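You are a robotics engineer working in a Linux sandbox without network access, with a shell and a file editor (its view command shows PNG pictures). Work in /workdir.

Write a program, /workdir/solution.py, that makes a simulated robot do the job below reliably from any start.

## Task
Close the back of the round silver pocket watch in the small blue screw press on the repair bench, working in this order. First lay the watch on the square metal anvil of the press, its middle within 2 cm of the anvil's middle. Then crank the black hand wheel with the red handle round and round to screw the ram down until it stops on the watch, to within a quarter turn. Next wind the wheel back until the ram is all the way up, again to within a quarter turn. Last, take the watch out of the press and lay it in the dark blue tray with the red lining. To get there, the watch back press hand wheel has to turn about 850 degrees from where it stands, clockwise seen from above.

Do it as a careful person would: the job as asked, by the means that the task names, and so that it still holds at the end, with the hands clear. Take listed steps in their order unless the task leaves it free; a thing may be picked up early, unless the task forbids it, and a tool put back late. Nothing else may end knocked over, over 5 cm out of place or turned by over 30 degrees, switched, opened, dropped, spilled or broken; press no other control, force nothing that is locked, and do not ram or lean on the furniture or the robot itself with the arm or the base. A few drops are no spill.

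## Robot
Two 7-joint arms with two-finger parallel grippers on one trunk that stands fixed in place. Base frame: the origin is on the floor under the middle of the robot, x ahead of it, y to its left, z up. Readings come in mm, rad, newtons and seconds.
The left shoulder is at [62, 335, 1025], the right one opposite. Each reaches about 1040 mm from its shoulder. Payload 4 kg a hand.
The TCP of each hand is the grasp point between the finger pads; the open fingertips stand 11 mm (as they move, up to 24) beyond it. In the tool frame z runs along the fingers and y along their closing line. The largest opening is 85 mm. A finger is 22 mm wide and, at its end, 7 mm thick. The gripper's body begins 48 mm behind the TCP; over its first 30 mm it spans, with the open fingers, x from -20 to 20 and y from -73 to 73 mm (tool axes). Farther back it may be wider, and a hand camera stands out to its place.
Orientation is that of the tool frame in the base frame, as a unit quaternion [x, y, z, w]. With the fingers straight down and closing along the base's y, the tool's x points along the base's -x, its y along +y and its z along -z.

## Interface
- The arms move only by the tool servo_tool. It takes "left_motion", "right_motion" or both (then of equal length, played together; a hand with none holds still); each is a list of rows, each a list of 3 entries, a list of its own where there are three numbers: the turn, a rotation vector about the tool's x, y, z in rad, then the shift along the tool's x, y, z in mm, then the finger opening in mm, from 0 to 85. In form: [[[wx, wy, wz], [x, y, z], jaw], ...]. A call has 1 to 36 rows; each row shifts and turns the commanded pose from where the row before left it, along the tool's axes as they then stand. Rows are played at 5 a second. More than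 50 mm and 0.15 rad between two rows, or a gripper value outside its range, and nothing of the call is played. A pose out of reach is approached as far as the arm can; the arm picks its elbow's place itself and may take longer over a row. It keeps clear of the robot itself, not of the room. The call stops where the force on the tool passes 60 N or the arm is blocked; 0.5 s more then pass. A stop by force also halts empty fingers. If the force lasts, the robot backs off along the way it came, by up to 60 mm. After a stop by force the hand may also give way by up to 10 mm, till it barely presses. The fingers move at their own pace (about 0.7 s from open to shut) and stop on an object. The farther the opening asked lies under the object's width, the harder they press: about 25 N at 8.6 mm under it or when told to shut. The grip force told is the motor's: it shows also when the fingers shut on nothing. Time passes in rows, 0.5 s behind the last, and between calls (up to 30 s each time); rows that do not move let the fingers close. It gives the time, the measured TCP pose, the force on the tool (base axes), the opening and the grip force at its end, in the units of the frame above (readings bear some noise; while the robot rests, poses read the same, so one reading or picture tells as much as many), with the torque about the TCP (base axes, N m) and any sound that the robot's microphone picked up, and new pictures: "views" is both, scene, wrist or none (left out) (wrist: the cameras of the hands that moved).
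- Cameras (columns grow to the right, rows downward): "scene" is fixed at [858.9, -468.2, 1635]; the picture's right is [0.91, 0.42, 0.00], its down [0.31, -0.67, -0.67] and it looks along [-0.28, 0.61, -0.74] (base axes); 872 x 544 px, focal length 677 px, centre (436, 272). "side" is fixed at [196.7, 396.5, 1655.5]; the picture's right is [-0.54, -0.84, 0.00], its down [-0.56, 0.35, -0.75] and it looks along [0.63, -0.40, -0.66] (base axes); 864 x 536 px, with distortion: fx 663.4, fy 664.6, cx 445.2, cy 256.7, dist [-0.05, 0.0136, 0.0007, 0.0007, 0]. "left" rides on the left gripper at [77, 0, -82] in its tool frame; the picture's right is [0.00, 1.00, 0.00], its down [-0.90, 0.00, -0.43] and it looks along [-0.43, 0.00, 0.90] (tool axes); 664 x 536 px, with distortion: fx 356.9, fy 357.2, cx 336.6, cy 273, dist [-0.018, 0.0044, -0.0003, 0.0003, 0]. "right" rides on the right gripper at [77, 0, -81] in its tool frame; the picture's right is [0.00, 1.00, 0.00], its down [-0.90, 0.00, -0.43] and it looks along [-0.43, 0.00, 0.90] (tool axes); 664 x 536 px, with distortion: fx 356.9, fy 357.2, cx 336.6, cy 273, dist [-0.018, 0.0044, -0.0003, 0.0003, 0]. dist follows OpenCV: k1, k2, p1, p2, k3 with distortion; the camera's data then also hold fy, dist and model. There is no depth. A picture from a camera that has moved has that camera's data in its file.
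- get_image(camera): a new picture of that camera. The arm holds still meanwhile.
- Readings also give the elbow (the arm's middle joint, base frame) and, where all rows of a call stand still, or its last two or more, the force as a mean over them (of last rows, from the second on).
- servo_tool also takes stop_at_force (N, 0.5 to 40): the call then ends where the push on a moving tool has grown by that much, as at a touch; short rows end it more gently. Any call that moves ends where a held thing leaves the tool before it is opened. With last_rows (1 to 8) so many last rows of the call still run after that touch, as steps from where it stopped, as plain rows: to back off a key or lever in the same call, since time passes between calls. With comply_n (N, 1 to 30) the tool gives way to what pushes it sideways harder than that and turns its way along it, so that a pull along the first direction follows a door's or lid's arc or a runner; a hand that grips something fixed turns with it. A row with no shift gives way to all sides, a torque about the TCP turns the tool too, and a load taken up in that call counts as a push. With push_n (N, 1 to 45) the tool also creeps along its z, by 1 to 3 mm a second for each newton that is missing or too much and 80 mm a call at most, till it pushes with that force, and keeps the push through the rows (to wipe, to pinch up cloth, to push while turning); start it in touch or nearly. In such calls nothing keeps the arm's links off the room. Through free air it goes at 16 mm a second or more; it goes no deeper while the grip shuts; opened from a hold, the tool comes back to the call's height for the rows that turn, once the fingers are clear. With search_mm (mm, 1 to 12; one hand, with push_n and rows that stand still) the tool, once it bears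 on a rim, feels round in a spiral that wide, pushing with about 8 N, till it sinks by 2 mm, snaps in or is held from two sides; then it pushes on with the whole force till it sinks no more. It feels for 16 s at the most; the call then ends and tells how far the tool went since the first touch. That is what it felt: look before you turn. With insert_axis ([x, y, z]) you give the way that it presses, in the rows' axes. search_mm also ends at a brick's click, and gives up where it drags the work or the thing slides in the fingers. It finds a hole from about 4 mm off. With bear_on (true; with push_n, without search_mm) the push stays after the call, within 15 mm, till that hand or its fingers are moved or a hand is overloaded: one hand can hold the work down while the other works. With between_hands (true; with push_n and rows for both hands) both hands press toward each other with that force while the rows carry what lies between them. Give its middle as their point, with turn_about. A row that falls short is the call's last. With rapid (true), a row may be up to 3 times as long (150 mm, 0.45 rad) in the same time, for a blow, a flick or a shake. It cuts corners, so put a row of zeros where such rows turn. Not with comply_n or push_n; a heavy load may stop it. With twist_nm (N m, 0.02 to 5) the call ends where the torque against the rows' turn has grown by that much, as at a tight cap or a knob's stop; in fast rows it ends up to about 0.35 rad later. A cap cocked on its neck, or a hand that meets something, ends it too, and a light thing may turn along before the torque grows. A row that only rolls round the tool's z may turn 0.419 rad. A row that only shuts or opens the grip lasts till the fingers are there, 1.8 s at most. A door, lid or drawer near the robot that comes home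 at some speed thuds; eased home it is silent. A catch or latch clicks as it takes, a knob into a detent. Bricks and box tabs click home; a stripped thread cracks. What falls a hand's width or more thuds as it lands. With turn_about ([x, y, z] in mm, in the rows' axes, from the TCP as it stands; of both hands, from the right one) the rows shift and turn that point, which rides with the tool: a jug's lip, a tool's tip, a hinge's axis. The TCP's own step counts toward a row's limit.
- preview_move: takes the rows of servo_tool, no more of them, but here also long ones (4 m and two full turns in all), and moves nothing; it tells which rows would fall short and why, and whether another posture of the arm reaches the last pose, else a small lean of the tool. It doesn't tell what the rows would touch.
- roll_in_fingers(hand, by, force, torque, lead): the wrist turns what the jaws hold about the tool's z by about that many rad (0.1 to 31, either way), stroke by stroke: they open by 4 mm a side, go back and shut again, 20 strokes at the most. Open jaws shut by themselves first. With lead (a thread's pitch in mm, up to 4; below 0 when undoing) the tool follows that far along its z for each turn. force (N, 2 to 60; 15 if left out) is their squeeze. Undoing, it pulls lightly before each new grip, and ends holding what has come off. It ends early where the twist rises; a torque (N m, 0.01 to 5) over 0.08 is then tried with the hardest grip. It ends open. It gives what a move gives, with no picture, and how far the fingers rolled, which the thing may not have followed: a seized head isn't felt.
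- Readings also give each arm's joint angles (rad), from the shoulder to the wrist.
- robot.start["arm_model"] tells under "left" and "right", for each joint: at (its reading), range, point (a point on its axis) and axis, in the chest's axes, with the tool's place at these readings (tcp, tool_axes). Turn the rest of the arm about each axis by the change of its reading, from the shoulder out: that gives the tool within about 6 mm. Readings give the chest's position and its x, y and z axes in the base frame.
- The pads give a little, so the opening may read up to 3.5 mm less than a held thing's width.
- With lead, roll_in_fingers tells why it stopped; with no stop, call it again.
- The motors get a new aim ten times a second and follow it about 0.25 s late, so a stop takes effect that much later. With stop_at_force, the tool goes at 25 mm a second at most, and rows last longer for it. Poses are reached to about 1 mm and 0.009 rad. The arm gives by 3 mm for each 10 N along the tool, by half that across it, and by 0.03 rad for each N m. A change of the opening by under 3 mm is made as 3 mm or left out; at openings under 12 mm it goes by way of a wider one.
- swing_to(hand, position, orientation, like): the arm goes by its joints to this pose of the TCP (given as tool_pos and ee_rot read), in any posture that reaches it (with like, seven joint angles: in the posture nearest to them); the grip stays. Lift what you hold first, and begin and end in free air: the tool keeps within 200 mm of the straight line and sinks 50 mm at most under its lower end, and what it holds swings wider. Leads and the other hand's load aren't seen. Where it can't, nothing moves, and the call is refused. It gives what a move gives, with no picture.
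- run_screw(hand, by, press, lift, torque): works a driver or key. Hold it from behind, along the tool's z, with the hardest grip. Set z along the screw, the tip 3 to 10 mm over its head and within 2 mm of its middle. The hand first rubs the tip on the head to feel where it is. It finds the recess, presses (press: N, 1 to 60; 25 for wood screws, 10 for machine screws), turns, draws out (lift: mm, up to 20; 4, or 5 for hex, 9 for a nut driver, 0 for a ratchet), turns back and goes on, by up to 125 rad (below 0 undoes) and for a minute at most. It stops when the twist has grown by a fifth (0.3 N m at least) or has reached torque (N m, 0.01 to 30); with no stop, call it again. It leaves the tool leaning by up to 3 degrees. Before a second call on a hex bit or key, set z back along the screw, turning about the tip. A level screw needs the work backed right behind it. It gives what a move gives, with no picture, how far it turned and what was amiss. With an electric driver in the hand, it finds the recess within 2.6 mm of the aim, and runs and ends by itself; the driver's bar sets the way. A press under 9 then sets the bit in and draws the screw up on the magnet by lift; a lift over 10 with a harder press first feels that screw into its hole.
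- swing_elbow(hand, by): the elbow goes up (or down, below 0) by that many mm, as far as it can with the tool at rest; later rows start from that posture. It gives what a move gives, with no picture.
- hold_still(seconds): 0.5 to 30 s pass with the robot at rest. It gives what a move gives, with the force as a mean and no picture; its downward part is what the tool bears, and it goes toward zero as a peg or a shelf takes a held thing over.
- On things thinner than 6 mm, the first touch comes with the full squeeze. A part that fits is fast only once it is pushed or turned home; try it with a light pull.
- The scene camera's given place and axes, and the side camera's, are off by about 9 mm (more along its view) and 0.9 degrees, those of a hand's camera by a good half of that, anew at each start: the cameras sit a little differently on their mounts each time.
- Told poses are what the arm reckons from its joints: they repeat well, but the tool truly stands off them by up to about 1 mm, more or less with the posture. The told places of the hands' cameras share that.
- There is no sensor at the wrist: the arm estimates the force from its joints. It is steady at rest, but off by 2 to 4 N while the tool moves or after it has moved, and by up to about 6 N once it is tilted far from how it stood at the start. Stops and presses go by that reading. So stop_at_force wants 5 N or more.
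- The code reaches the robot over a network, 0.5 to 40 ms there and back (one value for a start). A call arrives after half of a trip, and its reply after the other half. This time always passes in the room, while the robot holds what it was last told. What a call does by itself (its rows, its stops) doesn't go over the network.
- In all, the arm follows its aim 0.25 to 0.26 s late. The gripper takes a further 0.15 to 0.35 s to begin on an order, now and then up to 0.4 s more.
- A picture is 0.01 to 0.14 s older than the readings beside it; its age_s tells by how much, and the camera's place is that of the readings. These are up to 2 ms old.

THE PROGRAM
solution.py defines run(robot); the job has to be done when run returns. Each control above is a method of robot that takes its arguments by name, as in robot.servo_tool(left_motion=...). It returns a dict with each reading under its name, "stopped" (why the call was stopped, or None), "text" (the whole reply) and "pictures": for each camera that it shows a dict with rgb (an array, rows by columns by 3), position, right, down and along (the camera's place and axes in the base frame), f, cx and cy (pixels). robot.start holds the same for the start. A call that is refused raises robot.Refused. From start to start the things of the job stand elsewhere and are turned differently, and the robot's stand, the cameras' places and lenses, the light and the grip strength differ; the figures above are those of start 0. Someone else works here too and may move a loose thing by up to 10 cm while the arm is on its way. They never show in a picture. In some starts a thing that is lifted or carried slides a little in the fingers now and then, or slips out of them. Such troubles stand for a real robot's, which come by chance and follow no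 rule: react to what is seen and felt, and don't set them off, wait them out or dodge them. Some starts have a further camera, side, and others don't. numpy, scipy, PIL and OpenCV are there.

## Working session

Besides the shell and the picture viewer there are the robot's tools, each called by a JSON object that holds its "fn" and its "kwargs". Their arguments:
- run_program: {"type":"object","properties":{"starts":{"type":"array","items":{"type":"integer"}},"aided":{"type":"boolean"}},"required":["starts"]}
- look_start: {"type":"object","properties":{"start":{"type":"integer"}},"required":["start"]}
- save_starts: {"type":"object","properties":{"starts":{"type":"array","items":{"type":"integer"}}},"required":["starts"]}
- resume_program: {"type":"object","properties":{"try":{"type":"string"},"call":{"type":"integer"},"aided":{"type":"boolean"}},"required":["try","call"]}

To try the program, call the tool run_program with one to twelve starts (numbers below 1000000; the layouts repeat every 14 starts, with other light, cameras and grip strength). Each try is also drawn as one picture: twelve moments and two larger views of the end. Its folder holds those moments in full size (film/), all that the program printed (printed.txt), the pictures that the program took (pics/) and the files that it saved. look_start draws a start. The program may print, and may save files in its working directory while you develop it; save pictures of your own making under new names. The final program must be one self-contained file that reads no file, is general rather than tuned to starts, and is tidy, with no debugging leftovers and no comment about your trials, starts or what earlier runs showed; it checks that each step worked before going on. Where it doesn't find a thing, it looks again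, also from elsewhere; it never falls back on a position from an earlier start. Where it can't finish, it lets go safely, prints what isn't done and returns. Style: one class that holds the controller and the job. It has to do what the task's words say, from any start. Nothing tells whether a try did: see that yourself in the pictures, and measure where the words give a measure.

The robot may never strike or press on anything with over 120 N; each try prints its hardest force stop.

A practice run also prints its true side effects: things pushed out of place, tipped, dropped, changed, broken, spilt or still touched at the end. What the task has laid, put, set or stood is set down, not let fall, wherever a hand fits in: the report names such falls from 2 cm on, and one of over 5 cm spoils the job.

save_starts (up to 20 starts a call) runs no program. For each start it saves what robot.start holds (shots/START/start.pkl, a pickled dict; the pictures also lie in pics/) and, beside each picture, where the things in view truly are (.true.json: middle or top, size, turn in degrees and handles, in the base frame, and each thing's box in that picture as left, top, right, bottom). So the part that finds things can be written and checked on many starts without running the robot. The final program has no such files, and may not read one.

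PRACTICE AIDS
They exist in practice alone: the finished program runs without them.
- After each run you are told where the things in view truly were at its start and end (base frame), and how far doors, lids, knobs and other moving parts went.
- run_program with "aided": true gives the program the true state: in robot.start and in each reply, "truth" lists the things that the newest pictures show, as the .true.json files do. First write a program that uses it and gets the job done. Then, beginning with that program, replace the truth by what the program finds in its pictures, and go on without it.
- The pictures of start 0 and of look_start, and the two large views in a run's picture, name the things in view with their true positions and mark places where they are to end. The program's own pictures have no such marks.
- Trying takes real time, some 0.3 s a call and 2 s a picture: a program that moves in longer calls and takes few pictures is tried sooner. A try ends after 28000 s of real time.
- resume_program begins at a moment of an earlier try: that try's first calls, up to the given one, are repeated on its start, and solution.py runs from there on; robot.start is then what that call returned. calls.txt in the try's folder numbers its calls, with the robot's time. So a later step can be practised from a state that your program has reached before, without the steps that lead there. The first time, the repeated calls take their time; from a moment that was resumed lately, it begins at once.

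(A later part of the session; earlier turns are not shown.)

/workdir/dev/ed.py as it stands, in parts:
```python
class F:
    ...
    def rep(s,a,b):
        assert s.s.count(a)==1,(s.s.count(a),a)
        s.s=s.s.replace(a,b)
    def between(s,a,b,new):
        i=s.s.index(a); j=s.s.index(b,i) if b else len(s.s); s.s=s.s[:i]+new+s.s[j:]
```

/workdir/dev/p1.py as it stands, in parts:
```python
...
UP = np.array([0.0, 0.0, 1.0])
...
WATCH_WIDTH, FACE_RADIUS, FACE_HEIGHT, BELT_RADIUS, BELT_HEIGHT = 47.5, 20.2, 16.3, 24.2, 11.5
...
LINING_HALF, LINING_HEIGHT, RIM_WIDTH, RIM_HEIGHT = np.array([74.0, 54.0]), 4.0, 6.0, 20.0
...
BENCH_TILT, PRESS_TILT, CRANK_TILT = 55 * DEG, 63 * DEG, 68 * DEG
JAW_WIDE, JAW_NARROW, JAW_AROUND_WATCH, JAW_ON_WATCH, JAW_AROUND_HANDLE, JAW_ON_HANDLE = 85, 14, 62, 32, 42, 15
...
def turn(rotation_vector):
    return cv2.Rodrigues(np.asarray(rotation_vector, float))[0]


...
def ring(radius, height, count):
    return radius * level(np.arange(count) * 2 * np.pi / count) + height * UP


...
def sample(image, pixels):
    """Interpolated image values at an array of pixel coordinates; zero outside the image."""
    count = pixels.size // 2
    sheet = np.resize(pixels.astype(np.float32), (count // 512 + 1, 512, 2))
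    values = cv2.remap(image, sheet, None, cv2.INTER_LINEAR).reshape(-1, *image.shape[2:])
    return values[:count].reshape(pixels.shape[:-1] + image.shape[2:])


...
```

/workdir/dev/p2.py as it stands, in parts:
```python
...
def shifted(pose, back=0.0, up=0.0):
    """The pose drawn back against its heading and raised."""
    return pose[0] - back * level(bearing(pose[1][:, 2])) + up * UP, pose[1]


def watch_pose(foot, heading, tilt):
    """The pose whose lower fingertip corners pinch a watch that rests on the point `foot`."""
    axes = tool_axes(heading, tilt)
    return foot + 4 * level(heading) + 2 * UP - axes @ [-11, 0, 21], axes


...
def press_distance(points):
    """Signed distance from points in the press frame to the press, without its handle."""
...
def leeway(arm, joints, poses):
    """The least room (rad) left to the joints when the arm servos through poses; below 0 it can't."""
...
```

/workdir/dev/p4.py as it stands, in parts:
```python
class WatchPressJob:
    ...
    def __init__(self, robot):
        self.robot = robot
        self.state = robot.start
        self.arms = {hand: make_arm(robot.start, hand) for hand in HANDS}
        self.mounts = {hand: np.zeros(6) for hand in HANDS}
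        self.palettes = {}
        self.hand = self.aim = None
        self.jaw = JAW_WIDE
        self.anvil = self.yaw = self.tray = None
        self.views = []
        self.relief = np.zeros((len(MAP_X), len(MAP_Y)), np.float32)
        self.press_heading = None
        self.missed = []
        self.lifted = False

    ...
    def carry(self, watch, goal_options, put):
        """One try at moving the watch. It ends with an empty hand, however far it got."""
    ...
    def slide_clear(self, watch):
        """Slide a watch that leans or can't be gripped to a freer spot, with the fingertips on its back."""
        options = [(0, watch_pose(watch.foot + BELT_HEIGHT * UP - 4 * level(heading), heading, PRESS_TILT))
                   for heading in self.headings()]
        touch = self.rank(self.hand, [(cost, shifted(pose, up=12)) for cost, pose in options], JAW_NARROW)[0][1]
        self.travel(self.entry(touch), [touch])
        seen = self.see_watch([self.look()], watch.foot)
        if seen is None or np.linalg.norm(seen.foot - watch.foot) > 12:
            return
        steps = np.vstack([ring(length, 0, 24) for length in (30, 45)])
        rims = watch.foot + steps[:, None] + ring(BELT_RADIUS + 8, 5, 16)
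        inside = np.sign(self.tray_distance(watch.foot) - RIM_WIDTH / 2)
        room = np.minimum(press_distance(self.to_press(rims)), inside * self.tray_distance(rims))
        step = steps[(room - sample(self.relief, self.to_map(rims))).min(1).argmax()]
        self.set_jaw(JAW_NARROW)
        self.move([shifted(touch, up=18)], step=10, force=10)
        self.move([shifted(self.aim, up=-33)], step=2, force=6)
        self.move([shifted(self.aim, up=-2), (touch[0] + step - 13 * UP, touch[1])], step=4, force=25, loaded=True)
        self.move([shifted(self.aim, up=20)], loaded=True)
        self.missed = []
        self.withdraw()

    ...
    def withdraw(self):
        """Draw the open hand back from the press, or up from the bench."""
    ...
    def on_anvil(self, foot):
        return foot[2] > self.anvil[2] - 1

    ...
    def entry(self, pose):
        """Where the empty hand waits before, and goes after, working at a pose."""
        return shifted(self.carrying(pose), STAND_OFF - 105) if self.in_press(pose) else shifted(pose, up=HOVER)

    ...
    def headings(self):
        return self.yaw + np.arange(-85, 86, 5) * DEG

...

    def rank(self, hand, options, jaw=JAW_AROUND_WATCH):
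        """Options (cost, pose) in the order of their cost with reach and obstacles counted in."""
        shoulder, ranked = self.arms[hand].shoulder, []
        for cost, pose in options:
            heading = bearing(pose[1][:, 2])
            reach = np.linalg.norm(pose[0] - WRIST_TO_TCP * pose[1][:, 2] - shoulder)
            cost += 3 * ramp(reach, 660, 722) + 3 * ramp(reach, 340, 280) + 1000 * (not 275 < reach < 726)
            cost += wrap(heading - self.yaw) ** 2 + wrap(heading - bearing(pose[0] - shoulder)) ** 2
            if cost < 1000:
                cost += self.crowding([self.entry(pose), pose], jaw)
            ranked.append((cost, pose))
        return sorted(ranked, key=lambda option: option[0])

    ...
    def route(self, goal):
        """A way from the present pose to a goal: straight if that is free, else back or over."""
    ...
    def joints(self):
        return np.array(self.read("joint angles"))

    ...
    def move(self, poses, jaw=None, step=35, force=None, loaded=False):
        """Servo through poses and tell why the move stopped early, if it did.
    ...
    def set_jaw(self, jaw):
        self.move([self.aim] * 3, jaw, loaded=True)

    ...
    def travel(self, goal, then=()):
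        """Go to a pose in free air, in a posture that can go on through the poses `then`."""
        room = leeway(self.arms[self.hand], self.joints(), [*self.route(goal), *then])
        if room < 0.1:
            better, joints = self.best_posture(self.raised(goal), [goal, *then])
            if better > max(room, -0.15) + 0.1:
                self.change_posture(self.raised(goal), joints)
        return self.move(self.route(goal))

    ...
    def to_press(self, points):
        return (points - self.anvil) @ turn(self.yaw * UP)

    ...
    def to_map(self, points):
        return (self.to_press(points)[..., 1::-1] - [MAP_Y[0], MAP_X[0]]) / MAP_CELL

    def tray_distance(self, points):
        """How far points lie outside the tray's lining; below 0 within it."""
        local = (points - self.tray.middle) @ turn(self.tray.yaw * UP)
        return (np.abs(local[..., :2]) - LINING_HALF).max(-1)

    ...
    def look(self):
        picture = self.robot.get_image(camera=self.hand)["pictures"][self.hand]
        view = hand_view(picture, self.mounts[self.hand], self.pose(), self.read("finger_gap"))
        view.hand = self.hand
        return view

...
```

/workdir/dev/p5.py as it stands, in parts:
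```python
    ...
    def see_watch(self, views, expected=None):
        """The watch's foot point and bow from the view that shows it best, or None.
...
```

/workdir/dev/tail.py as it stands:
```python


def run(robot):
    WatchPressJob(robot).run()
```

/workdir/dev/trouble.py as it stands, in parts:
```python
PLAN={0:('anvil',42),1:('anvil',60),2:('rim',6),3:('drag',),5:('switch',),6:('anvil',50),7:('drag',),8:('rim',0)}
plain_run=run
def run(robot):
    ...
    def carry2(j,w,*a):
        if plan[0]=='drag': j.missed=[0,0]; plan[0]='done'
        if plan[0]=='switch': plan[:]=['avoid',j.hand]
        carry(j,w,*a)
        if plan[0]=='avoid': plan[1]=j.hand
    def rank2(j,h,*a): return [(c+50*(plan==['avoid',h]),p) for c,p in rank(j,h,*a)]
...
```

```bash
cd /workdir/runs; sed -n '/see_watch/,$p' 014_start7/log.txt | grep -v -E "rise|fold" | head -16 | ../dev/sh_ 120; echo;  for s in 0 2; do sed -n '/slide_clear/,$p' 014_start$s/log.txt | grep -v -E "rise|fold" | head -14 | ../dev/sh_ 120; echo; done; grep -E "plan_carry|see_watch|STOP" 014_start6/log.txt | ../dev/sh_ 100
```

```text
 -> see_watch (foot=([769.9, 341.9, 848. ]), bow=None)
39.2 slide_clear/travel l [756, 341, 1003] F [-1, 0, 0] g 85.2 0.2 
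 pic 5 left slide_clear [([769.0, 342.0, 854.0], -131.0, 0)]
 -> see_watch (foot=([769.7, 342.1, 848. ]), bow=5.57)
41.7 slide_clear/set_jaw l [755, 341, 1003] F [-1, 0, 0] g 14.4 0.1 
46.0 slide_clear l [756, 341, 911] F [0, 0, -1] g 14.4 0.0 
49.9 slide_clear l [757, 342, 881] F [-2, 0, 4] g 14.4 0.1 
53.0 slide_clear l [718, 319, 881] F [1, 1, 1] g 14.4 0.0 
53.7 slide_clear l [717, 318, 900] F [0, 0, -1] g 14.4 0.1 
55.7 slide_clear/withdraw/set_jaw l [718, 318, 900] F [0, 0, -1] g 62.0 0.1 
57.4 slide_clear/withdraw l [718, 319, 983] F [-1, 0, -1] g 62.0 0.1 
 pic 6 left find_watch/look_round [([731.0, 319.0, 854.0], -131.0, 0)]
 -> see_watch (foot=([731.5, 319.4, 848. ]), bow=5.57)
 -> plan_carry ('left', [-5, 5])
59.3 travel l [726, 320, 981] F [0, 0, -2] g 62.0 0.1 
60.0 pick l [725, 320, 981] F [-1, 0, -2] g 62.0 0.0 

57.8 slide_clear/travel l [734, 150, 1006] F [3, 0, 3] g 61.9 0.0 
 pic 8 left slide_clear [([742.0, 150.0, 869.0], -72.0, 24)]
 -> see_watch (foot=([740.5, 149.2, 852. ]), bow=0.78)
60.8 slide_clear/set_jaw l [735, 149, 1007] F [2, 1, 3] g 13.7 0.1 
65.1 slide_clear l [734, 149, 915] F [3, 1, 4] g 13.7 0.1 
67.9 slide_clear l [734, 149, 902] F [2, 1, 4] g 13.7 0.5 STOP r12 touch
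71.3 slide_clear l [690, 149, 887] F [5, 2, 7] g 13.7 0.4 
72.2 slide_clear l [688, 150, 903] F [3, 0, 4] g 13.7 0.0 
74.1 slide_clear/withdraw/set_jaw l [689, 150, 904] F [3, 1, 4] g 62.4 0.0 
75.8 slide_clear/withdraw l [689, 149, 987] F [3, 1, 2] g 62.4 0.2 
 pic 9 left find_watch/look_round [([725.0, 151.0, 860.0], -70.0, 0)]
 -> see_watch (foot=([725.3, 150.8, 852. ]), bow=None)
 -> plan_carry ('left', [-10, -10])
77.5 travel l [718, 151, 985] F [2, 0, 3] g 62.4 0.0 

118.8 slide_clear/travel/change_posture/swing SWING r [614, -299, 1103] F [-4, 1, 4] g 84.7 0.0 
120.1 slide_clear/travel r [640, -313, 1012] F [-4, 2, 4] g 84.7 0.0 
 pic 14 right slide_clear [([653.0, -318.0, 872.0], -160.0, 21)]
 -> see_watch (foot=([ 653.8, -317.8, 857.2]), bow=5.15)
122.6 slide_clear/set_jaw r [640, -313, 1012] F [-4, 1, 5] g 13.6 0.0 
126.9 slide_clear r [641, -313, 920] F [-4, 2, 4] g 13.6 0.0 
129.8 slide_clear r [641, -314, 903] F [-4, 2, 6] g 13.6 0.1 STOP r12 touch
133.0 slide_clear r [628, -356, 889] F [-3, 2, 3] g 13.6 0.1 
133.7 slide_clear r [628, -355, 909] F [-3, 2, 3] g 13.6 0.1 
135.5 slide_clear/withdraw/set_jaw r [628, -356, 909] F [-3, 2, 3] g 62.3 0.0 
137.2 slide_clear/withdraw r [629, -356, 989] F [-4, 2, 4] g 62.3 0.0 
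 pic 15 right find_watch/look_round [([651.0, -320.0, 864.0], -159.0, 0)]
 -> see_watch (foot=([ 652. , -318.5, 857.2]), bow=5.07)
 pic 16 right find_tray/look_round [([651.0, -320.0, 864.0], -159.0, 0)]

 -> see_watch (foot=([780.8, 33. , 851.4]), bow=4.60)
 -> plan_carry ('left', [-55, -10])
 -> see_watch (foot=([780.8, 32.5, 851.4]), bow=4.52)
 -> see_watch (foot=([780.8, 32.5, 851.4]), bow=4.52)
 -> see_watch (foot=([765.2, 104.1, 851.4]), bow=4.31)
 -> plan_carry ('left', [35, -10])
 -> see_watch (foot=([766.1, 104.9, 851.4]), bow=4.31)
 -> see_watch (foot=([766. , 104.6, 851.4]), bow=4.31)
90.8 put_on_anvil/set_down l [859, 107, 903] F [0, -2, -2] g 47.6 27.0 STOP r7 touch
 -> see_watch (foot=([864.8, 105.7, 879.4]), bow=None)
 -> see_watch (foot=([863.8, 105.7, 879.4]), bow=None)
 -> plan_carry ('left', [-10, -35])
 -> see_watch (foot=([864.8, 105.7, 879.4]), bow=None)
 -> see_watch (foot=([866. , 105.5, 879.4]), bow=None)
 -> see_watch (foot=([ 770.5, -105.8, 855.4]), bow=3.08)
```

```bash
cd /workdir/dev && python - <<'E'
from ed import F
with F('p4.py') as f:
    f.rep('def rank(self, hand, options, jaw=JAW_AROUND_WATCH):','def rank(self, hand, options):')
    f.rep('pose], jaw)\n            ranked','pose], JAW_AROUND_WATCH)\n            ranked')
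    f.between('        options = [(0, watch_pose(watch.foot + BELT_HEIGHT','        self.missed = []\n        self.withdraw()','''        over = self.rank(self.hand, [(0, shifted(watch_pose(watch.foot, heading, PRESS_TILT), 4, 24))
                                     for heading in self.headings()])[0][1]
        self.travel(self.entry(over), [over])
        seen = self.see_watch([self.look()], watch.foot)
        if seen is None or np.linalg.norm(seen.foot - watch.foot) > 12:
            return
        steps = np.vstack([ring(length, 0, 24) for length in (30, 45)])
        rims = watch.foot + steps[:, None] + ring(BELT_RADIUS + 8, 5, 16)
        side = np.sign(self.tray_distance(watch.foot) - RIM_WIDTH / 2)
        room = np.minimum(press_distance(self.to_press(rims)), side * self.tray_distance(rims))
        step = steps[(room - sample(self.relief, self.to_map(rims))).min(1).argmax()]
        self.set_jaw(JAW_NARROW)
        self.move([shifted(over, up=18)], step=10, force=10)
        self.move([shifted(self.aim, up=-33)], step=2, force=6)
        self.move([shifted(self.aim, up=-2), (over[0] + step - 15 * UP, over[1])], step=4, force=25, loaded=True)
        self.move([shifted(self.aim, up=20)], loaded=True)
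''')
    f.rep('''        room = leeway(self.arms[self.hand], self.joints(), [*self.route(goal), *then])''','''        self.jaw = JAW_AROUND_WATCH
        room = leeway(self.arms[self.hand], self.joints(), [*self.route(goal), *then])''')
    f.rep('"""Go to a pose in free air, in a posture','"""Bring the empty hand to a pose in free air, in a posture')
with F('trouble.py') as f:
    f.between('PLAN=','plain_run=','''PLAN={1:('anvil',33),3:('tray',100,0),4:('tray',-30,95),8:('rim',16),9:('tray',-70,-70),10:('anvil',72),11:('anvil',27),13:('tray',-100,0)}
''')
    f.rep('''        carry(j,w,*a)
''','''        if plan[0]=='tray' and len(plan)==3: w.foot=w.foot+turn(j.yaw*UP)@[-20,-40,0]; plan.append(1)
        if plan[0]=='tray' and j.on_anvil(w.foot): j.tray=SimpleNamespace(middle=j.tray.middle+turn(j.yaw*UP)@[*plan[1:3],0],yaw=j.tray.yaw+.3); plan[0]='done'
        carry(j,w,*a)
''')
E
cat p1.py p2.py p3.py p4.py p5.py harness.py keys.py trouble.py > ../solution.py
```

```text
(no output)
```

{"fn": "run_program", "kwargs": {"starts": [1,3,4,8,13], "aided": true}}

```text
start 1: the program ran to its end; ended at 121 s after 74 calls; force stops 0; side effects: none; picture: runs/015_start1/film.png
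truly, at the start (base frame, mm): pocket watch middle [793.0, 85.0, 863.0], turned -91.0 degrees; watch press anvil top [882.0, 167.0, 885.0], turned -92.0 degrees; watch back press hand wheel middle [887.0, 167.0, 1047.0], turned to 180.0 degrees (shut 0.0, open 1300.0); finished repairs tray top [799.0, -232.0, 861.0], turned -92.0 degrees; gift plaque middle [630.0, -180.0, 861.0], turned -92.0 degrees
truly, at the end (base frame, mm): pocket watch middle [799.0, -233.0, 867.0], turned -110.0 degrees; watch press anvil top [882.0, 167.0, 885.0], turned -92.0 degrees; watch back press hand wheel middle [887.0, 167.0, 1047.0], turned to 180.0 degrees (shut 0.0, open 1300.0); finished repairs tray top [799.0, -232.0, 861.0], turned -92.0 degrees; pocket watch middle [650.0, 130.0, 863.0], turned -87.0 degrees; torch cell middle [640.0, 405.0, 882.0], turned -92.0 degrees; pocket watch middle [647.0, 30.0, 863.0], turned -87.0 degrees; torch cell middle [641.0, 455.0, 882.0], turned -92.0 degrees; gift plaque middle [626.0, -289.0, 861.0], turned -92.0 degrees; pendant middle [633.0, -385.0, 864.0], turned 148.0 degrees; watch back press ram middle [882.0, 167.0, 953.0], slid to 5.0 (shut 0.0, open 36.0); cell tester probe arm middle [836.0, 449.0, 988.0], turned to 95.0 degrees (shut -2.0, open 95.0); pendant middle [630.0, -475.0, 864.0], turned 88.0 degrees; torch cell middle [643.0, 505.0, 882.0], turned -92.0 degrees; gift plaque middle [630.0, -180.0, 861.0], turned -92.0 degrees
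truly, parts that move: watch back press hand wheel turns from 0 (shut) to 1300 (open) degrees: 180 at the start, 180 to 180 on the way, 180 at the end; cell tester probe arm turns from -2 (shut) to 95 (open) degrees: 95 at the start, 95 to 95 on the way, 95 at the end; watch back press ram slides from 0 (shut) to 36 (open) mm: 5 at the start, 5 to 5 on the way, 5 at the end; demagnetiser key slides from 0 (shut) to 2 (open) mm: -0 at the start, -0 to -0 on the way, -0 at the end; engraving pen switch slides from 0 (shut) to 2 (open) mm: -0 at the start, -0 to -0 on the way, -0 at the end; repair bench second upper drawer slides from 0 (shut) to 340 (open) mm: 0 at the start, 0 to 0 on the way, 0 at the end; cell charger go key slides from 0 (shut) to 2 (open) mm: -0 at the start, -0 to -0 on the way, -0 at the end; soldering station switch slides from 0 (shut) to 2 (open) mm: -0 at the start, -0 to -0 on the way, -0 at the end
plan ['anvil', 33]
Done: lay the watch on the anvil
Done: screw the ram down onto the watch
Done: wind the ram all the way up
Done: lay the watch in the tray
cpu 11

start 3: the program ran to its end; ended at 132 s after 72 calls; force stops 0; side effects: none; picture: runs/015_start3/film.png
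truly, at the start (base frame, mm): pocket watch middle [791.0, -67.0, 862.0], turned 50.0 degrees; watch press anvil top [922.0, -141.0, 884.0], turned -136.0 degrees; watch back press hand wheel middle [925.0, -145.0, 1046.0], turned to 180.0 degrees (shut 0.0, open 1300.0); finished repairs tray top [696.0, -182.0, 860.0], turned 76.0 degrees; pendant middle [360.0, -368.0, 863.0], turned 104.0 degrees; solder reel middle [497.0, -294.0, 868.0], turned 44.0 degrees; pendant middle [296.0, -430.0, 863.0], turned 44.0 degrees; gift plaque middle [506.0, -159.0, 860.0], turned -136.0 degrees; locket middle [224.0, -486.0, 863.0], turned 24.0 degrees
truly, at the end (base frame, mm): pocket watch middle [696.0, -185.0, 866.0], turned 62.0 degrees; watch press anvil top [922.0, -141.0, 884.0], turned -136.0 degrees; watch back press hand wheel middle [925.0, -145.0, 1046.0], turned to 180.0 degrees (shut 0.0, open 1300.0); finished repairs tray top [696.0, -182.0, 860.0], turned 76.0 degrees; engraving pen switch middle [759.0, -327.0, 1026.0], slid to -0.0 (shut 0.0, open 2.0); engraving pen middle [758.0, -329.0, 944.0], turned -136.0 degrees; solder reel middle [497.0, -294.0, 868.0], turned 44.0 degrees; gift plaque middle [506.0, -159.0, 860.0], turned -136.0 degrees; gift plaque middle [585.0, -82.0, 860.0], turned -136.0 degrees; finished repairs tray middle [696.0, -182.0, 866.0], turned 76.0 degrees; watch box middle [888.0, -407.0, 1321.0], turned -133.0 degrees; watch box lid middle [888.0, -407.0, 1346.0], turned to -0.0 degrees (shut 0.0, open 105.0); soldering iron middle [594.0, -586.0, 978.0], turned 44.0 degrees; soldering station switch middle [619.0, -475.0, 883.0], slid to -0.0 (shut 0.0, open 2.0); pendant middle [360.0, -368.0, 863.0], turned 104.0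 degrees; watch box middle [964.0, -325.0, 1321.0], turned -135.0 degrees
truly, parts that move: watch back press hand wheel turns from 0 (shut) to 1300 (open) degrees: 180 at the start, 180 to 180 on the way, 180 at the end; engraving pen switch slides from 0 (shut) to 2 (open) mm: -0 at the start, -0 to -0 on the way, -0 at the end; watch box lid turns from 0 (shut) to 105 (open) degrees: -0 at the start, -0 to -0 on the way, -0 at the end; soldering station switch slides from 0 (shut) to 2 (open) mm: -0 at the start, -0 to -0 on the way, -0 at the end; watch box lid turns from 0 (shut) to 105 (open) degrees: -0 at the start, -0 to -0 on the way, -0 at the end; watch box lid turns from 0 (shut) to 105 (open) degrees: -0 at the start, -0 to -0 on the way, -0 at the end; watch back press ram slides from 0 (shut) to 36 (open) mm: 5 at the start, 5 to 5 on the way, 5 at the end; demagnetiser key slides from 0 (shut) to 2 (open) mm: -0 at the start, -0 to -0 on the way, -0 at the end
plan ['tray', 100, 0]
Done: lay the watch on the anvil
Done: screw the ram down onto the watch
Done: wind the ram all the way up
Done: lay the watch in the tray
cpu 11

start 4: the program ran to its end; ended at 111 s after 65 calls; force stops 0; side effects: none; picture: runs/015_start4/film.png
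truly, at the start (base frame, mm): pocket watch middle [811.0, 123.0, 848.0], turned 139.0 degrees; watch press anvil top [834.0, 256.0, 869.0], turned -96.0 degrees; watch back press hand wheel middle [840.0, 255.0, 1032.0], turned to 180.0 degrees (shut 0.0, open 1300.0); finished repairs tray top [729.0, -101.0, 845.0], turned -2.0 degrees; gift plaque middle [550.0, -162.0, 845.0], turned -96.0 degrees; gift plaque middle [561.0, -53.0, 845.0], turned -96.0 degrees; pendant middle [548.0, -277.0, 848.0], turned 144.0 degrees; solder reel middle [629.0, -271.0, 854.0], turned 84.0 degrees
truly, at the end (base frame, mm): pocket watch middle [731.0, -99.0, 852.0], turned 122.0 degrees; watch press anvil top [834.0, 256.0, 869.0], turned -96.0 degrees; watch back press hand wheel middle [840.0, 256.0, 1032.0], turned to 179.8 degrees (shut 0.0, open 1300.0); finished repairs tray top [729.0, -101.0, 845.0], turned -2.0 degrees; pendant middle [539.0, -367.0, 848.0], turned 84.0 degrees; pocket watch middle [603.0, 255.0, 848.0], turned -91.0 degrees; pendant middle [548.0, -277.0, 848.0], turned 144.0 degrees; locket middle [520.0, -455.0, 848.0], turned 64.0 degrees; watch back press ram middle [834.0, 256.0, 937.0], slid to 5.0 (shut 0.0, open 36.0); pocket watch middle [593.0, 155.0, 848.0], turned -91.0 degrees; torch cell middle [609.0, 510.0, 866.0], turned -96.0 degrees; gift plaque middle [550.0, -162.0, 845.0], turned -96.0 degrees; cell tester probe arm middle [808.0, 540.0, 973.0], turned to 95.0 degrees (shut -2.0, open 95.0); solder reel middle [629.0, -271.0, 854.0], turned 84.0 degrees; rinsing bowl middle [528.0, -567.0, 867.0], turned 84.0 degrees; watch box middle [994.0, 248.0, 1306.0], turned -97.0 degrees
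truly, parts that move: watch back press hand wheel turns from 0 (shut) to 1300 (open) degrees: 180 at the start, 179.8 to 180 on the way, 179.8 at the end; engraving pen switch slides from 0 (shut) to 2 (open) mm: -0 at the start, -0 to -0 on the way, -0 at the end; watch back press ram slides from 0 (shut) to 36 (open) mm: 5 at the start, 5 to 5 on the way, 5 at the end; cell tester probe arm turns from -2 (shut) to 95 (open) degrees: 95 at the start, 95 to 95 on the way, 95 at the end; watch box lid turns from 0 (shut) to 105 (open) degrees: -0 at the start, -0 to -0 on the way, -0 at the end; demagnetiser key slides from 0 (shut) to 2 (open) mm: -0 at the start, -0 to -0 on the way, -0 at the end; soldering station switch slides from 0 (shut) to 2 (open) mm: -0 at the start, -0 to -0 on the way, -0 at the end; repair bench second upper drawer slides from 0 (shut) to 340 (open) mm: 0 at the start, 0 to 0 on the way, 0 at the end
plan ['tray', -30, 95]
Done: lay the watch on the anvil
Done: screw the ram down onto the watch
Done: wind the ram all the way up
Done: lay the watch in the tray
cpu 11

start 8: the program ran to its end; ended at 132 s after 77 calls; force stops 0; side effects: none; picture: runs/015_start8/film.png
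truly, at the start (base frame, mm): pocket watch middle [781.0, -155.0, 863.0], turned 119.0 degrees; watch press anvil top [933.0, -268.0, 884.0], turned -142.0 degrees; watch back press hand wheel middle [936.0, -273.0, 1047.0], turned to 180.0 degrees (shut 0.0, open 1300.0); finished repairs tray top [657.0, -311.0, 860.0], turned -15.0 degrees; pendant middle [350.0, -433.0, 863.0], turned 98.0 degrees; solder reel middle [498.0, -377.0, 869.0], turned 38.0 degrees; pendant middle [280.0, -488.0, 863.0], turned 38.0 degrees; gift plaque middle [521.0, -245.0, 860.0], turned -142.0 degrees; gift plaque middle [607.0, -177.0, 860.0], turned -142.0 degrees; locket middle [203.0, -536.0, 863.0], turned 18.0 degrees
truly, at the end (base frame, mm): pocket watch middle [763.0, -253.0, 880.0], turned 156.0 degrees; watch press anvil top [933.0, -268.0, 884.0], turned -142.0 degrees; watch back press hand wheel middle [937.0, -273.0, 1047.0], turned to 178.9 degrees (shut 0.0, open 1300.0); finished repairs tray top [657.0, -311.0, 860.0], turned -15.0 degrees; engraving pen switch middle [752.0, -436.0, 1026.0], slid to -0.0 (shut 0.0, open 2.0); engraving pen middle [750.0, -437.0, 944.0], turned -142.0 degrees; gift plaque middle [521.0, -245.0, 860.0], turned -142.0 degrees; solder reel middle [498.0, -377.0, 869.0], turned 38.0 degrees; finished repairs tray middle [657.0, -311.0, 866.0], turned -15.0 degrees; gift plaque middle [607.0, -177.0, 860.0], turned -142.0 degrees; watch box middle [871.0, -529.0, 1321.0], turned -140.0 degrees; watch box lid middle [871.0, -529.0, 1347.0], turned to -0.0 degrees (shut 0.0, open 105.0); pendant middle [350.0, -433.0, 863.0], turned 98.0 degrees; soldering station switch middle [596.0, -568.0, 883.0], slid to -0.0 (shut 0.0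, open 2.0); soldering iron middle [560.0, -675.0, 978.0], turned 38.0 degrees; watch box middle [955.0, -455.0, 1321.0], turned -142.0 degrees
truly, parts that move: watch back press hand wheel turns from 0 (shut) to 1300 (open) degrees: 180 at the start, 178.9 to 180 on the way, 178.9 at the end; engraving pen switch slides from 0 (shut) to 2 (open) mm: -0 at the start, -0 to -0 on the way, -0 at the end; watch box lid turns from 0 (shut) to 105 (open) degrees: -0 at the start, -0 to -0 on the way, -0 at the end; soldering station switch slides from 0 (shut) to 2 (open) mm: -0 at the start, -0 to -0 on the way, -0 at the end; watch box lid turns from 0 (shut) to 105 (open) degrees: -0 at the start, -0 to -0 on the way, -0 at the end; watch box lid turns from 0 (shut) to 105 (open) degrees: -0 at the start, -0 to -0 on the way, -0 at the end; watch back press ram slides from 0 (shut) to 36 (open) mm: 5 at the start, 5 to 5 on the way, 5 at the end; demagnetiser key slides from 0 (shut) to 2 (open) mm: -0 at the start, -0 to -0 on the way, -0 at the end
plan ['rim', 16]
Done: lay the watch on the anvil
Done: screw the ram down onto the watch
Done: wind the ram all the way up
Stopped: the silver watch is nowhere to be seen. Not done: lay the watch in the tray
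cpu 17

start 13: the program ran to its end; ended at 118 s after 72 calls; force stops 0; side effects: none; picture: runs/015_start13/film.png
truly, at the start (base frame, mm): pocket watch middle [712.0, -179.0, 848.0], turned 105.0 degrees; watch press anvil top [945.0, -133.0, 869.0], turned -134.0 degrees; watch back press hand wheel middle [948.0, -136.0, 1032.0], turned to 180.0 degrees (shut 0.0, open 1300.0); finished repairs tray top [607.0, -372.0, 845.0], turned 148.0 degrees; pocket watch middle [680.0, -74.0, 848.0], turned -129.0 degrees; gift plaque middle [526.0, -218.0, 845.0], turned -134.0 degrees; gift plaque middle [450.0, -297.0, 845.0], turned -134.0 degrees; pocket watch middle [750.0, -3.0, 848.0], turned -129.0 degrees; pendant middle [389.0, -373.0, 848.0], turned 106.0 degrees
truly, at the end (base frame, mm): pocket watch middle [604.0, -370.0, 852.0], turned 94.0 degrees; watch press anvil top [945.0, -133.0, 869.0], turned -134.0 degrees; watch back press hand wheel middle [949.0, -136.0, 1032.0], turned to 179.4 degrees (shut 0.0, open 1300.0); finished repairs tray top [607.0, -372.0, 845.0], turned 148.0 degrees; engraving pen switch middle [787.0, -323.0, 1011.0], slid to -0.0 (shut 0.0, open 2.0); engraving pen middle [786.0, -324.0, 929.0], turned -134.0 degrees; gift plaque middle [526.0, -218.0, 845.0], turned -134.0 degrees; gift plaque middle [450.0, -297.0, 845.0], turned -134.0 degrees; watch box middle [918.0, -399.0, 1306.0], turned -132.0 degrees; finished repairs tray middle [607.0, -372.0, 851.0], turned 148.0 degrees; watch box lid middle [918.0, -399.0, 1332.0], turned to -0.0 degrees (shut 0.0, open 105.0); soldering iron middle [629.0, -586.0, 963.0], turned 46.0 degrees; jump rings packet middle [670.0, -644.0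, 1295.0], turned -142.0 degrees; solder reel middle [444.0, -431.0, 854.0], turned 46.0 degrees; pocket watch middle [680.0, -74.0, 848.0], turned -129.0 degrees; pendant middle [389.0, -373.0, 848.0], turned 106.0 degrees
truly, parts that move: watch back press hand wheel turns from 0 (shut) to 1300 (open) degrees: 180 at the start, 179.4 to 180 on the way, 179.4 at the end; engraving pen switch slides from 0 (shut) to 2 (open) mm: -0 at the start, -0 to -0 on the way, -0 at the end; watch box lid turns from 0 (shut) to 105 (open) degrees: -0 at the start, -0 to -0 on the way, -0 at the end; soldering station switch slides from 0 (shut) to 2 (open) mm: -0 at the start, -0 to -0 on the way, -0 at the end; watch box lid turns from 0 (shut) to 105 (open) degrees: -0 at the start, -0 to -0 on the way, -0 at the end; watch box lid turns from 0 (shut) to 105 (open) degrees: -0 at the start, -0 to -0 on the way, -0 at the end; watch back press ram slides from 0 (shut) to 36 (open) mm: 5 at the start, 5 to 5 on the way, 5 at the end; demagnetiser key slides from 0 (shut) to 2 (open) mm: -0 at the start, -0 to -0 on the way, -0 at the end
plan ['tray', -100, 0]
Done: lay the watch on the anvil
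Done: screw the ram down onto the watch
Done: wind the ram all the way up
Done: lay the watch in the tray
cpu 13
```

```bash
cd /workdir/dev; wc -l p*.py tail.py harness.py trouble.py keys.py; cat p1.py p2.py
```

```text
  153 p1.py
  119 p2.py
  182 p3.py
  490 p4.py
  206 p5.py
   24 p5_truth.py
    4 tail.py
   34 harness.py
   31 trouble.py
    2 keys.py
 1245 total
"""Close the back of the silver pocket watch in the screw press, then lay it in the tray.

Lengths are in mm and angles in rad. A pose is a pair (position, axes). A heading is a level
direction; a tilt is how far the fingers lean toward it from straight down, hand camera on top.
"""
from itertools import product
from types import SimpleNamespace

import cv2
import numpy as np
from scipy.optimize import least_squares
from scipy.spatial.transform import Rotation

DEG = np.pi / 180
UP = np.array([0.0, 0.0, 1.0])
HANDS = ("left", "right")
OUT_OF_REACH = "out of reach"

# The press, from the middle of the anvil's top: x toward the column, z up.
ANVIL_HALF, ANVIL_HEIGHT = 35.0, 28.0
BASE = ((-51.7, -56.5, -28.0), (119.5, 56.5, -13.0))
BOLT = ((-43.0, 40.0, -13.0), (-31.0, 53.0, -9.0))
COLUMN = ((50.0, -23.0, -12.0), (96.0, 23.0, 145.0))
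HEAD = ((-24.0, -23.0, 85.0), (60.0, 23.0, 140.0))
LABEL = ((-24.4, 20.0, 93.0), (-24.4, -20.0, 93.0), (-24.4, -20.0, 127.5), (-24.4, 20.0, 127.5))
RAM_RADIUS, RAM_LOW = 20.0, 37.0
WHEEL_RADIUS, WHEEL_LOW, WHEEL_HIGH = 49.5, 155.0, 164.7
CRANK_RADIUS, HANDLE_RADIUS, HANDLE_TOP = 40.0, 9.0, 214.0

TURN_DOWN = 850 * DEG

WATCH_WIDTH, FACE_RADIUS, FACE_HEIGHT, BELT_RADIUS, BELT_HEIGHT = 47.5, 20.2, 16.3, 24.2, 11.5
BOW_REACH, BOW_RADII, BOW_HEIGHT = 36.5, (5.7, 8.0), 7.5
LINING_HALF, LINING_HEIGHT, RIM_WIDTH, RIM_HEIGHT = np.array([74.0, 54.0]), 4.0, 6.0, 20.0

UPPER_ARM, FOREARM, WRIST_TO_TCP = 421.0, 314.0, 310.0
# On the bench the hand's underside must clear low things; in the press its camera must clear the wheel.
BENCH_TILT, PRESS_TILT, CRANK_TILT = 55 * DEG, 63 * DEG, 68 * DEG
JAW_WIDE, JAW_NARROW, JAW_AROUND_WATCH, JAW_ON_WATCH, JAW_AROUND_HANDLE, JAW_ON_HANDLE = 85, 14, 62, 32, 42, 15
CARRY_HEIGHT, HOVER, SAFE_HEIGHT, STAND_OFF = ANVIL_HEIGHT + 11, 110.0, 250.0, 115.0
MAP_CELL = 4.0
MAP_X, MAP_Y = np.arange(-400, 200, MAP_CELL), np.arange(-700, 700, MAP_CELL)


def wrap(angle):
    return (angle + np.pi) % (2 * np.pi) - np.pi


def unit(vector):
    return vector / np.linalg.norm(vector, axis=-1, keepdims=True)


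def ramp(value, zero, one):
    return np.clip((value - zero) / (one - zero), 0, 1)


def level(heading):
    """Level unit vectors for one heading or an array of them."""
    return np.stack([np.cos(heading), np.sin(heading), np.zeros_like(heading)], -1)


def bearing(vector):
    return np.arctan2(vector[..., 1], vector[..., 0])


def turn(rotation_vector):
    return cv2.Rodrigues(np.asarray(rotation_vector, float))[0]


def turn_of(matrix):
    return Rotation.from_matrix(matrix).as_rotvec()


def ring(radius, height, count):
    return radius * level(np.arange(count) * 2 * np.pi / count) + height * UP


def lattice(xs, ys, zs):
    return np.stack(np.meshgrid(xs, ys, zs, indexing="ij"), -1).reshape(-1, 3).astype(float)


def make_view(picture, mount):
    """A picture's camera data and colour maps. `mount` corrects the camera's told place."""
    rgb = cv2.GaussianBlur(np.asarray(picture["rgb"], np.float32), (0, 0), 0.8)
    log = np.log(rgb + 8)
    r, g, b = np.moveaxis(log, 2, 0)
    return SimpleNamespace(
        rgb=rgb, log=log, mount=mount,
        eye=np.array(picture["position"], float),
        axes=np.column_stack([picture["right"], picture["down"], picture["along"]]),
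        focal=np.array([picture["f"], picture.get("fy", picture["f"])]),
        centre=np.array([picture["cx"], picture["cy"]]) - 0.5,
        dist=picture.get("dist", np.zeros(5)),
        blue=ramp(b - r, 0.0, 0.25) * ramp(b - g, 0.0, 0.2),
        red=ramp(r - g, 0.35, 0.5) * ramp(r - 3 * g + 2 * b, 0.05, 0.25),
        black=ramp(rgb.max(2), 125, 95) * ramp(np.abs(r - b), 0.5, 0.3))


def project(view, points):
    """Pixel coordinates of base-frame points; far outside for points the camera can't see."""
    local = ((points - view.eye) @ view.axes - view.mount[:3]) @ turn(view.mount[3:])
    x, y = np.moveaxis(np.clip(local[..., :2] / np.maximum(local[..., 2:], 1e-3), -2, 2), -1, 0)
    k1, k2, p1, p2, k3 = view.dist
    r2 = x * x + y * y
    gain = 1 + r2 * (k1 + r2 * (k2 + r2 * k3))
    bent = [x * gain + 2 * p1 * x * y + p2 * (r2 + 2 * x * x),
            y * gain + 2 * p2 * x * y + p1 * (r2 + 2 * y * y)]
    return np.stack(bent, -1) * view.focal + view.centre


def sample(image, pixels):
    """Interpolated image values at an array of pixel coordinates; zero outside the image."""
    count = pixels.size // 2
    sheet = np.resize(pixels.astype(np.float32), (count // 512 + 1, 512, 2))
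    values = cv2.remap(image, sheet, None, cv2.INTER_LINEAR).reshape(-1, *image.shape[2:])
    return values[:count].reshape(pixels.shape[:-1] + image.shape[2:])


def press_likeness(view, middles, yaw):
    """How well (up to 1) the colours of a view fit a press at each of some anvil middles."""
    def share(image, points):
        return sample(image, project(view, middles[:, None] + points @ turn(yaw * UP).T))
    frame = np.vstack([lattice([-44, -10, 20, 55, 90], [-49, 49], [-18]),
                       lattice([-45, 113], [-25, 0, 25], [-18]), lattice([-14, 30], [-17, 17], [98]),
                       lattice([88], [-16, 16], [15, 70, 130])])
    other = np.vstack([lattice([-26, 10], [-27, 27], [0]), lattice([-40, 20, 80], [-66, 66], [-20]),
                       lattice([-62, 131], [-45, 45], [-20]), lattice([108], [0], [70, 130])])
    handle = share(view.red, ring(CRANK_RADIUS, 176, 18)) + share(view.red, ring(CRANK_RADIUS, 213, 18))
    wheel = (share(view.black, ring(WHEEL_RADIUS - 6, WHEEL_HIGH - 5, 12))
             - 0.6 * share(view.black, ring(WHEEL_RADIUS + 10, WHEEL_HIGH - 5, 12))).mean(1)
    body = share(view.blue, frame).mean(1) - 0.7 * share(view.blue, other).mean(1)
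    return 0.55 * body + 0.3 * wheel + 0.075 * handle.max(1)


def search_press(views):
    """The rough anvil middle and yaw that fit the views best, and the best single likeness."""
    middles = lattice(np.arange(0, 1200, 12), np.arange(-1100, 1100, 12), np.arange(820, 941, 20))
    hint = np.zeros(len(middles))
    for view in views:
        blue, black, red = (sample(cv2.GaussianBlur(image, (0, 0), blur), project(view, middles + z * UP))
                            for image, blur, z in ((view.blue, 20, 10), (view.black, 7, 160),
                                                   (view.red, 20, 195)))
        hint += np.minimum(blue, 0.35) * black * np.minimum(red, 0.03)
    middles = middles[np.argsort(-hint)[:1500]]
    yaws = np.arange(-120, 121, 15) * DEG
    for step in (6, 3, 1.5):
        scores = np.array([[press_likeness(view, middles, yaw) for view in views] for yaw in yaws])
        total = (np.maximum(scores, 0) ** 2).sum(1)
        i, j = np.unravel_index(total.argmax(), total.shape)
        best = middles[j], yaws[i], scores[i, :, j].max()
        span = np.arange(-3, 4) * step
        middles, yaws = middles[j] + lattice(span, span, span), yaws[i] + span * DEG
    return best


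def tool_axes(heading, tilt):
    z = level(heading) * np.sin(tilt) - UP * np.cos(tilt)
    x = level(heading) * np.cos(tilt) + UP * np.sin(tilt)
    return np.column_stack([x, np.cross(z, x), z])


def shifted(pose, back=0.0, up=0.0):
    """The pose drawn back against its heading and raised."""
    return pose[0] - back * level(bearing(pose[1][:, 2])) + up * UP, pose[1]


def watch_pose(foot, heading, tilt):
    """The pose whose lower fingertip corners pinch a watch that rests on the point `foot`."""
    axes = tool_axes(heading, tilt)
    return foot + 4 * level(heading) + 2 * UP - axes @ [-11, 0, 21], axes


def looking_pose(target, heading, tilt, distance):
    axes = tool_axes(heading, tilt)
    return target - axes @ (np.array([77, 0, -82]) + distance * np.array([-0.43, 0, 0.9])), axes


def subdivide(poses, step, step_turn):
    """The straight path through some poses, in steps of limited length."""
    path = [poses[0]]
    for (p0, axes0), (p1, axes1) in zip(poses, poses[1:]):
        swing = turn_of(axes0.T @ axes1)
        count = int(max(np.linalg.norm(p1 - p0) / step, np.linalg.norm(swing) / step_turn)) + 1
        path += [(p0 + (p1 - p0) * t, axes0 @ turn(swing * t)) for t in np.arange(1, count + 1) / count]
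    return path


def finger_parts(jaw):
    """The fingers and their links as convex bodies (sets of points) in the tool frame."""
    tip, y = np.interp(jaw, [16, 48, 66, 85], [24, 21, 17, 11]), jaw / 2
    pad = [lattice([-11, 11], [y, y + min(7 + 0.6 * back, 13)], [tip - back]) for back in (0, 5, 10, 16, 24, 34)]
    knuckle = lattice([-19, 19], [y, y + 27], [tip - 46])
    links = lattice([-19, 19], [15, 40, 56 + 0.2 * jaw], [-55, -70, -88])
    return [np.vstack(part) * [1, side, 1] for part in (pad, [pad[-1], knuckle], [knuckle, links]) for side in (1, -1)]


def hand_points(jaw):
    """Points on the whole hand with its camera and wrist, in the tool frame."""
    boxes = [lattice([-55], [-18, 0, 18], [-84, -102, -120]), lattice([85], [-16, 16], [-84]),
             lattice([60, 95], [-16, 0, 16], [-104]), lattice([45, 78], [-50, 0, 50], [-142])]
    barrel = [ring(38 if z > -170 else 48, z, 8) for z in range(-105, -360, -40)]
    return np.vstack([*finger_parts(jaw), *boxes, *barrel])


def press_distance(points):
    """Signed distance from points in the press frame to the press, without its handle."""
    anvil = ((-ANVIL_HALF, -ANVIL_HALF, -ANVIL_HEIGHT), (ANVIL_HALF, ANVIL_HALF, 0))
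    points = np.where([False, True, False], np.abs(points), points)
    gaps = [np.maximum(low - points, points - high) for low, high in (BASE, BOLT, COLUMN, HEAD, anvil)]
    out, z = np.hypot(points[..., 0], points[..., 1]), points[..., 2]
    for radius, low, high in ((WHEEL_RADIUS, WHEEL_LOW, WHEEL_HIGH), (RAM_RADIUS, RAM_LOW, WHEEL_LOW)):
        gaps.append(np.stack([out - radius, np.maximum(low - z, z - high)], -1))
    return np.min([np.linalg.norm(np.maximum(gap, 0), axis=-1) + np.minimum(gap.max(-1), 0)
                   for gap in gaps], axis=0)


def make_arm(start, hand):
    model, chest = start["arm_model"][hand], np.array(start["chest position"])
    return SimpleNamespace(
        at=np.array(model["at"]), limits=np.array(model["range"]), axes=unit(np.array(model["axis"])),
        points=model["point"] + chest, shoulder=model["point"][1] + chest,
        tcp=model["tcp"] + chest, tool=np.transpose(model["tool_axes"]))


def forward(arm, joints):
    """The tool's pose, and a point on each joint's axis with its direction."""
    rotation, shift, points, axes = np.eye(3), np.zeros(3), [], []
    for point, axis, angle in zip(arm.points, arm.axes, joints - arm.at):
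        points.append(rotation @ point + shift)
        axes.append(rotation @ axis)
        rotation = rotation @ turn(axis * angle)
        shift = points[-1] - rotation @ point
    return rotation @ arm.tcp + shift, rotation @ arm.tool, np.array(points), np.array(axes)


def postures(arm, pose):
    """Joint angles that reach a pose: elbow up at several leans, with either wrist flip."""
    reach = pose[0] - WRIST_TO_TCP * pose[1][:, 2] - arm.shoulder
    length, line = np.linalg.norm(reach), unit(reach)
    if not 250 < length < UPPER_ARM + FOREARM - 5:
        return
    lift = np.arccos((UPPER_ARM ** 2 + length ** 2 - FOREARM ** 2) / (2 * UPPER_ARM * length))
    side = -np.sign(arm.axes[0, 2])
    for lean in side * np.array([0, -0.4, 0.4, -0.8]):
        hinge = turn(line * lean) @ unit(np.cross(UP, line))
        upper = turn(-hinge * lift) @ line
        frames = [np.column_stack([np.cross(hinge, link), hinge, link])
                  for link in (upper, unit(reach - UPPER_ARM * upper))]
        triples = [Rotation.from_matrix(matrix).as_euler("ZYZ")
                   for matrix in (frames[0], frames[1].T @ pose[1] @ turn(np.pi * UP))]
        shoulders, wrists = ([angles, wrap(angles * [1, -1, 1] + [np.pi, 0, np.pi])] for angles in triples)
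        shoulder = min(shoulders, key=lambda angles: abs(angles[2]))
        bend = np.arccos(frames[0][:, 2] @ frames[1][:, 2])
        for wrist in wrists:
            yield np.r_[shoulder, bend, wrist] * [-side, 1, side, 1, side, 1, side]


def leeway(arm, joints, poses):
    """The least room (rad) left to the joints when the arm servos through poses; below 0 it can't."""
    least = np.inf
    for position, axes in subdivide([forward(arm, joints)[:2], *poses], 15, 0.06):
        for _ in range(2):
            tcp, tool, points, hinges = forward(arm, joints)
            miss = np.r_[(position - tcp) / 300, turn_of(axes @ tool.T)]
            jacobian = np.vstack([np.cross(hinges, tcp - points).T / 300, hinges.T])
            joints = joints + jacobian.T @ np.linalg.solve(jacobian @ jacobian.T + 1e-4 * np.eye(6), miss)
        room = np.minimum(joints - arm.limits[:, 0], arm.limits[:, 1] - joints).min() - 0.1
        elbow_up = (points[3, 2] - min(points[1, 2], points[5, 2]) - 20) / 150
        least = min(least, room, elbow_up, 2 - 100 * np.linalg.norm(miss))
        if least < -0.5:
            break
    return least
```

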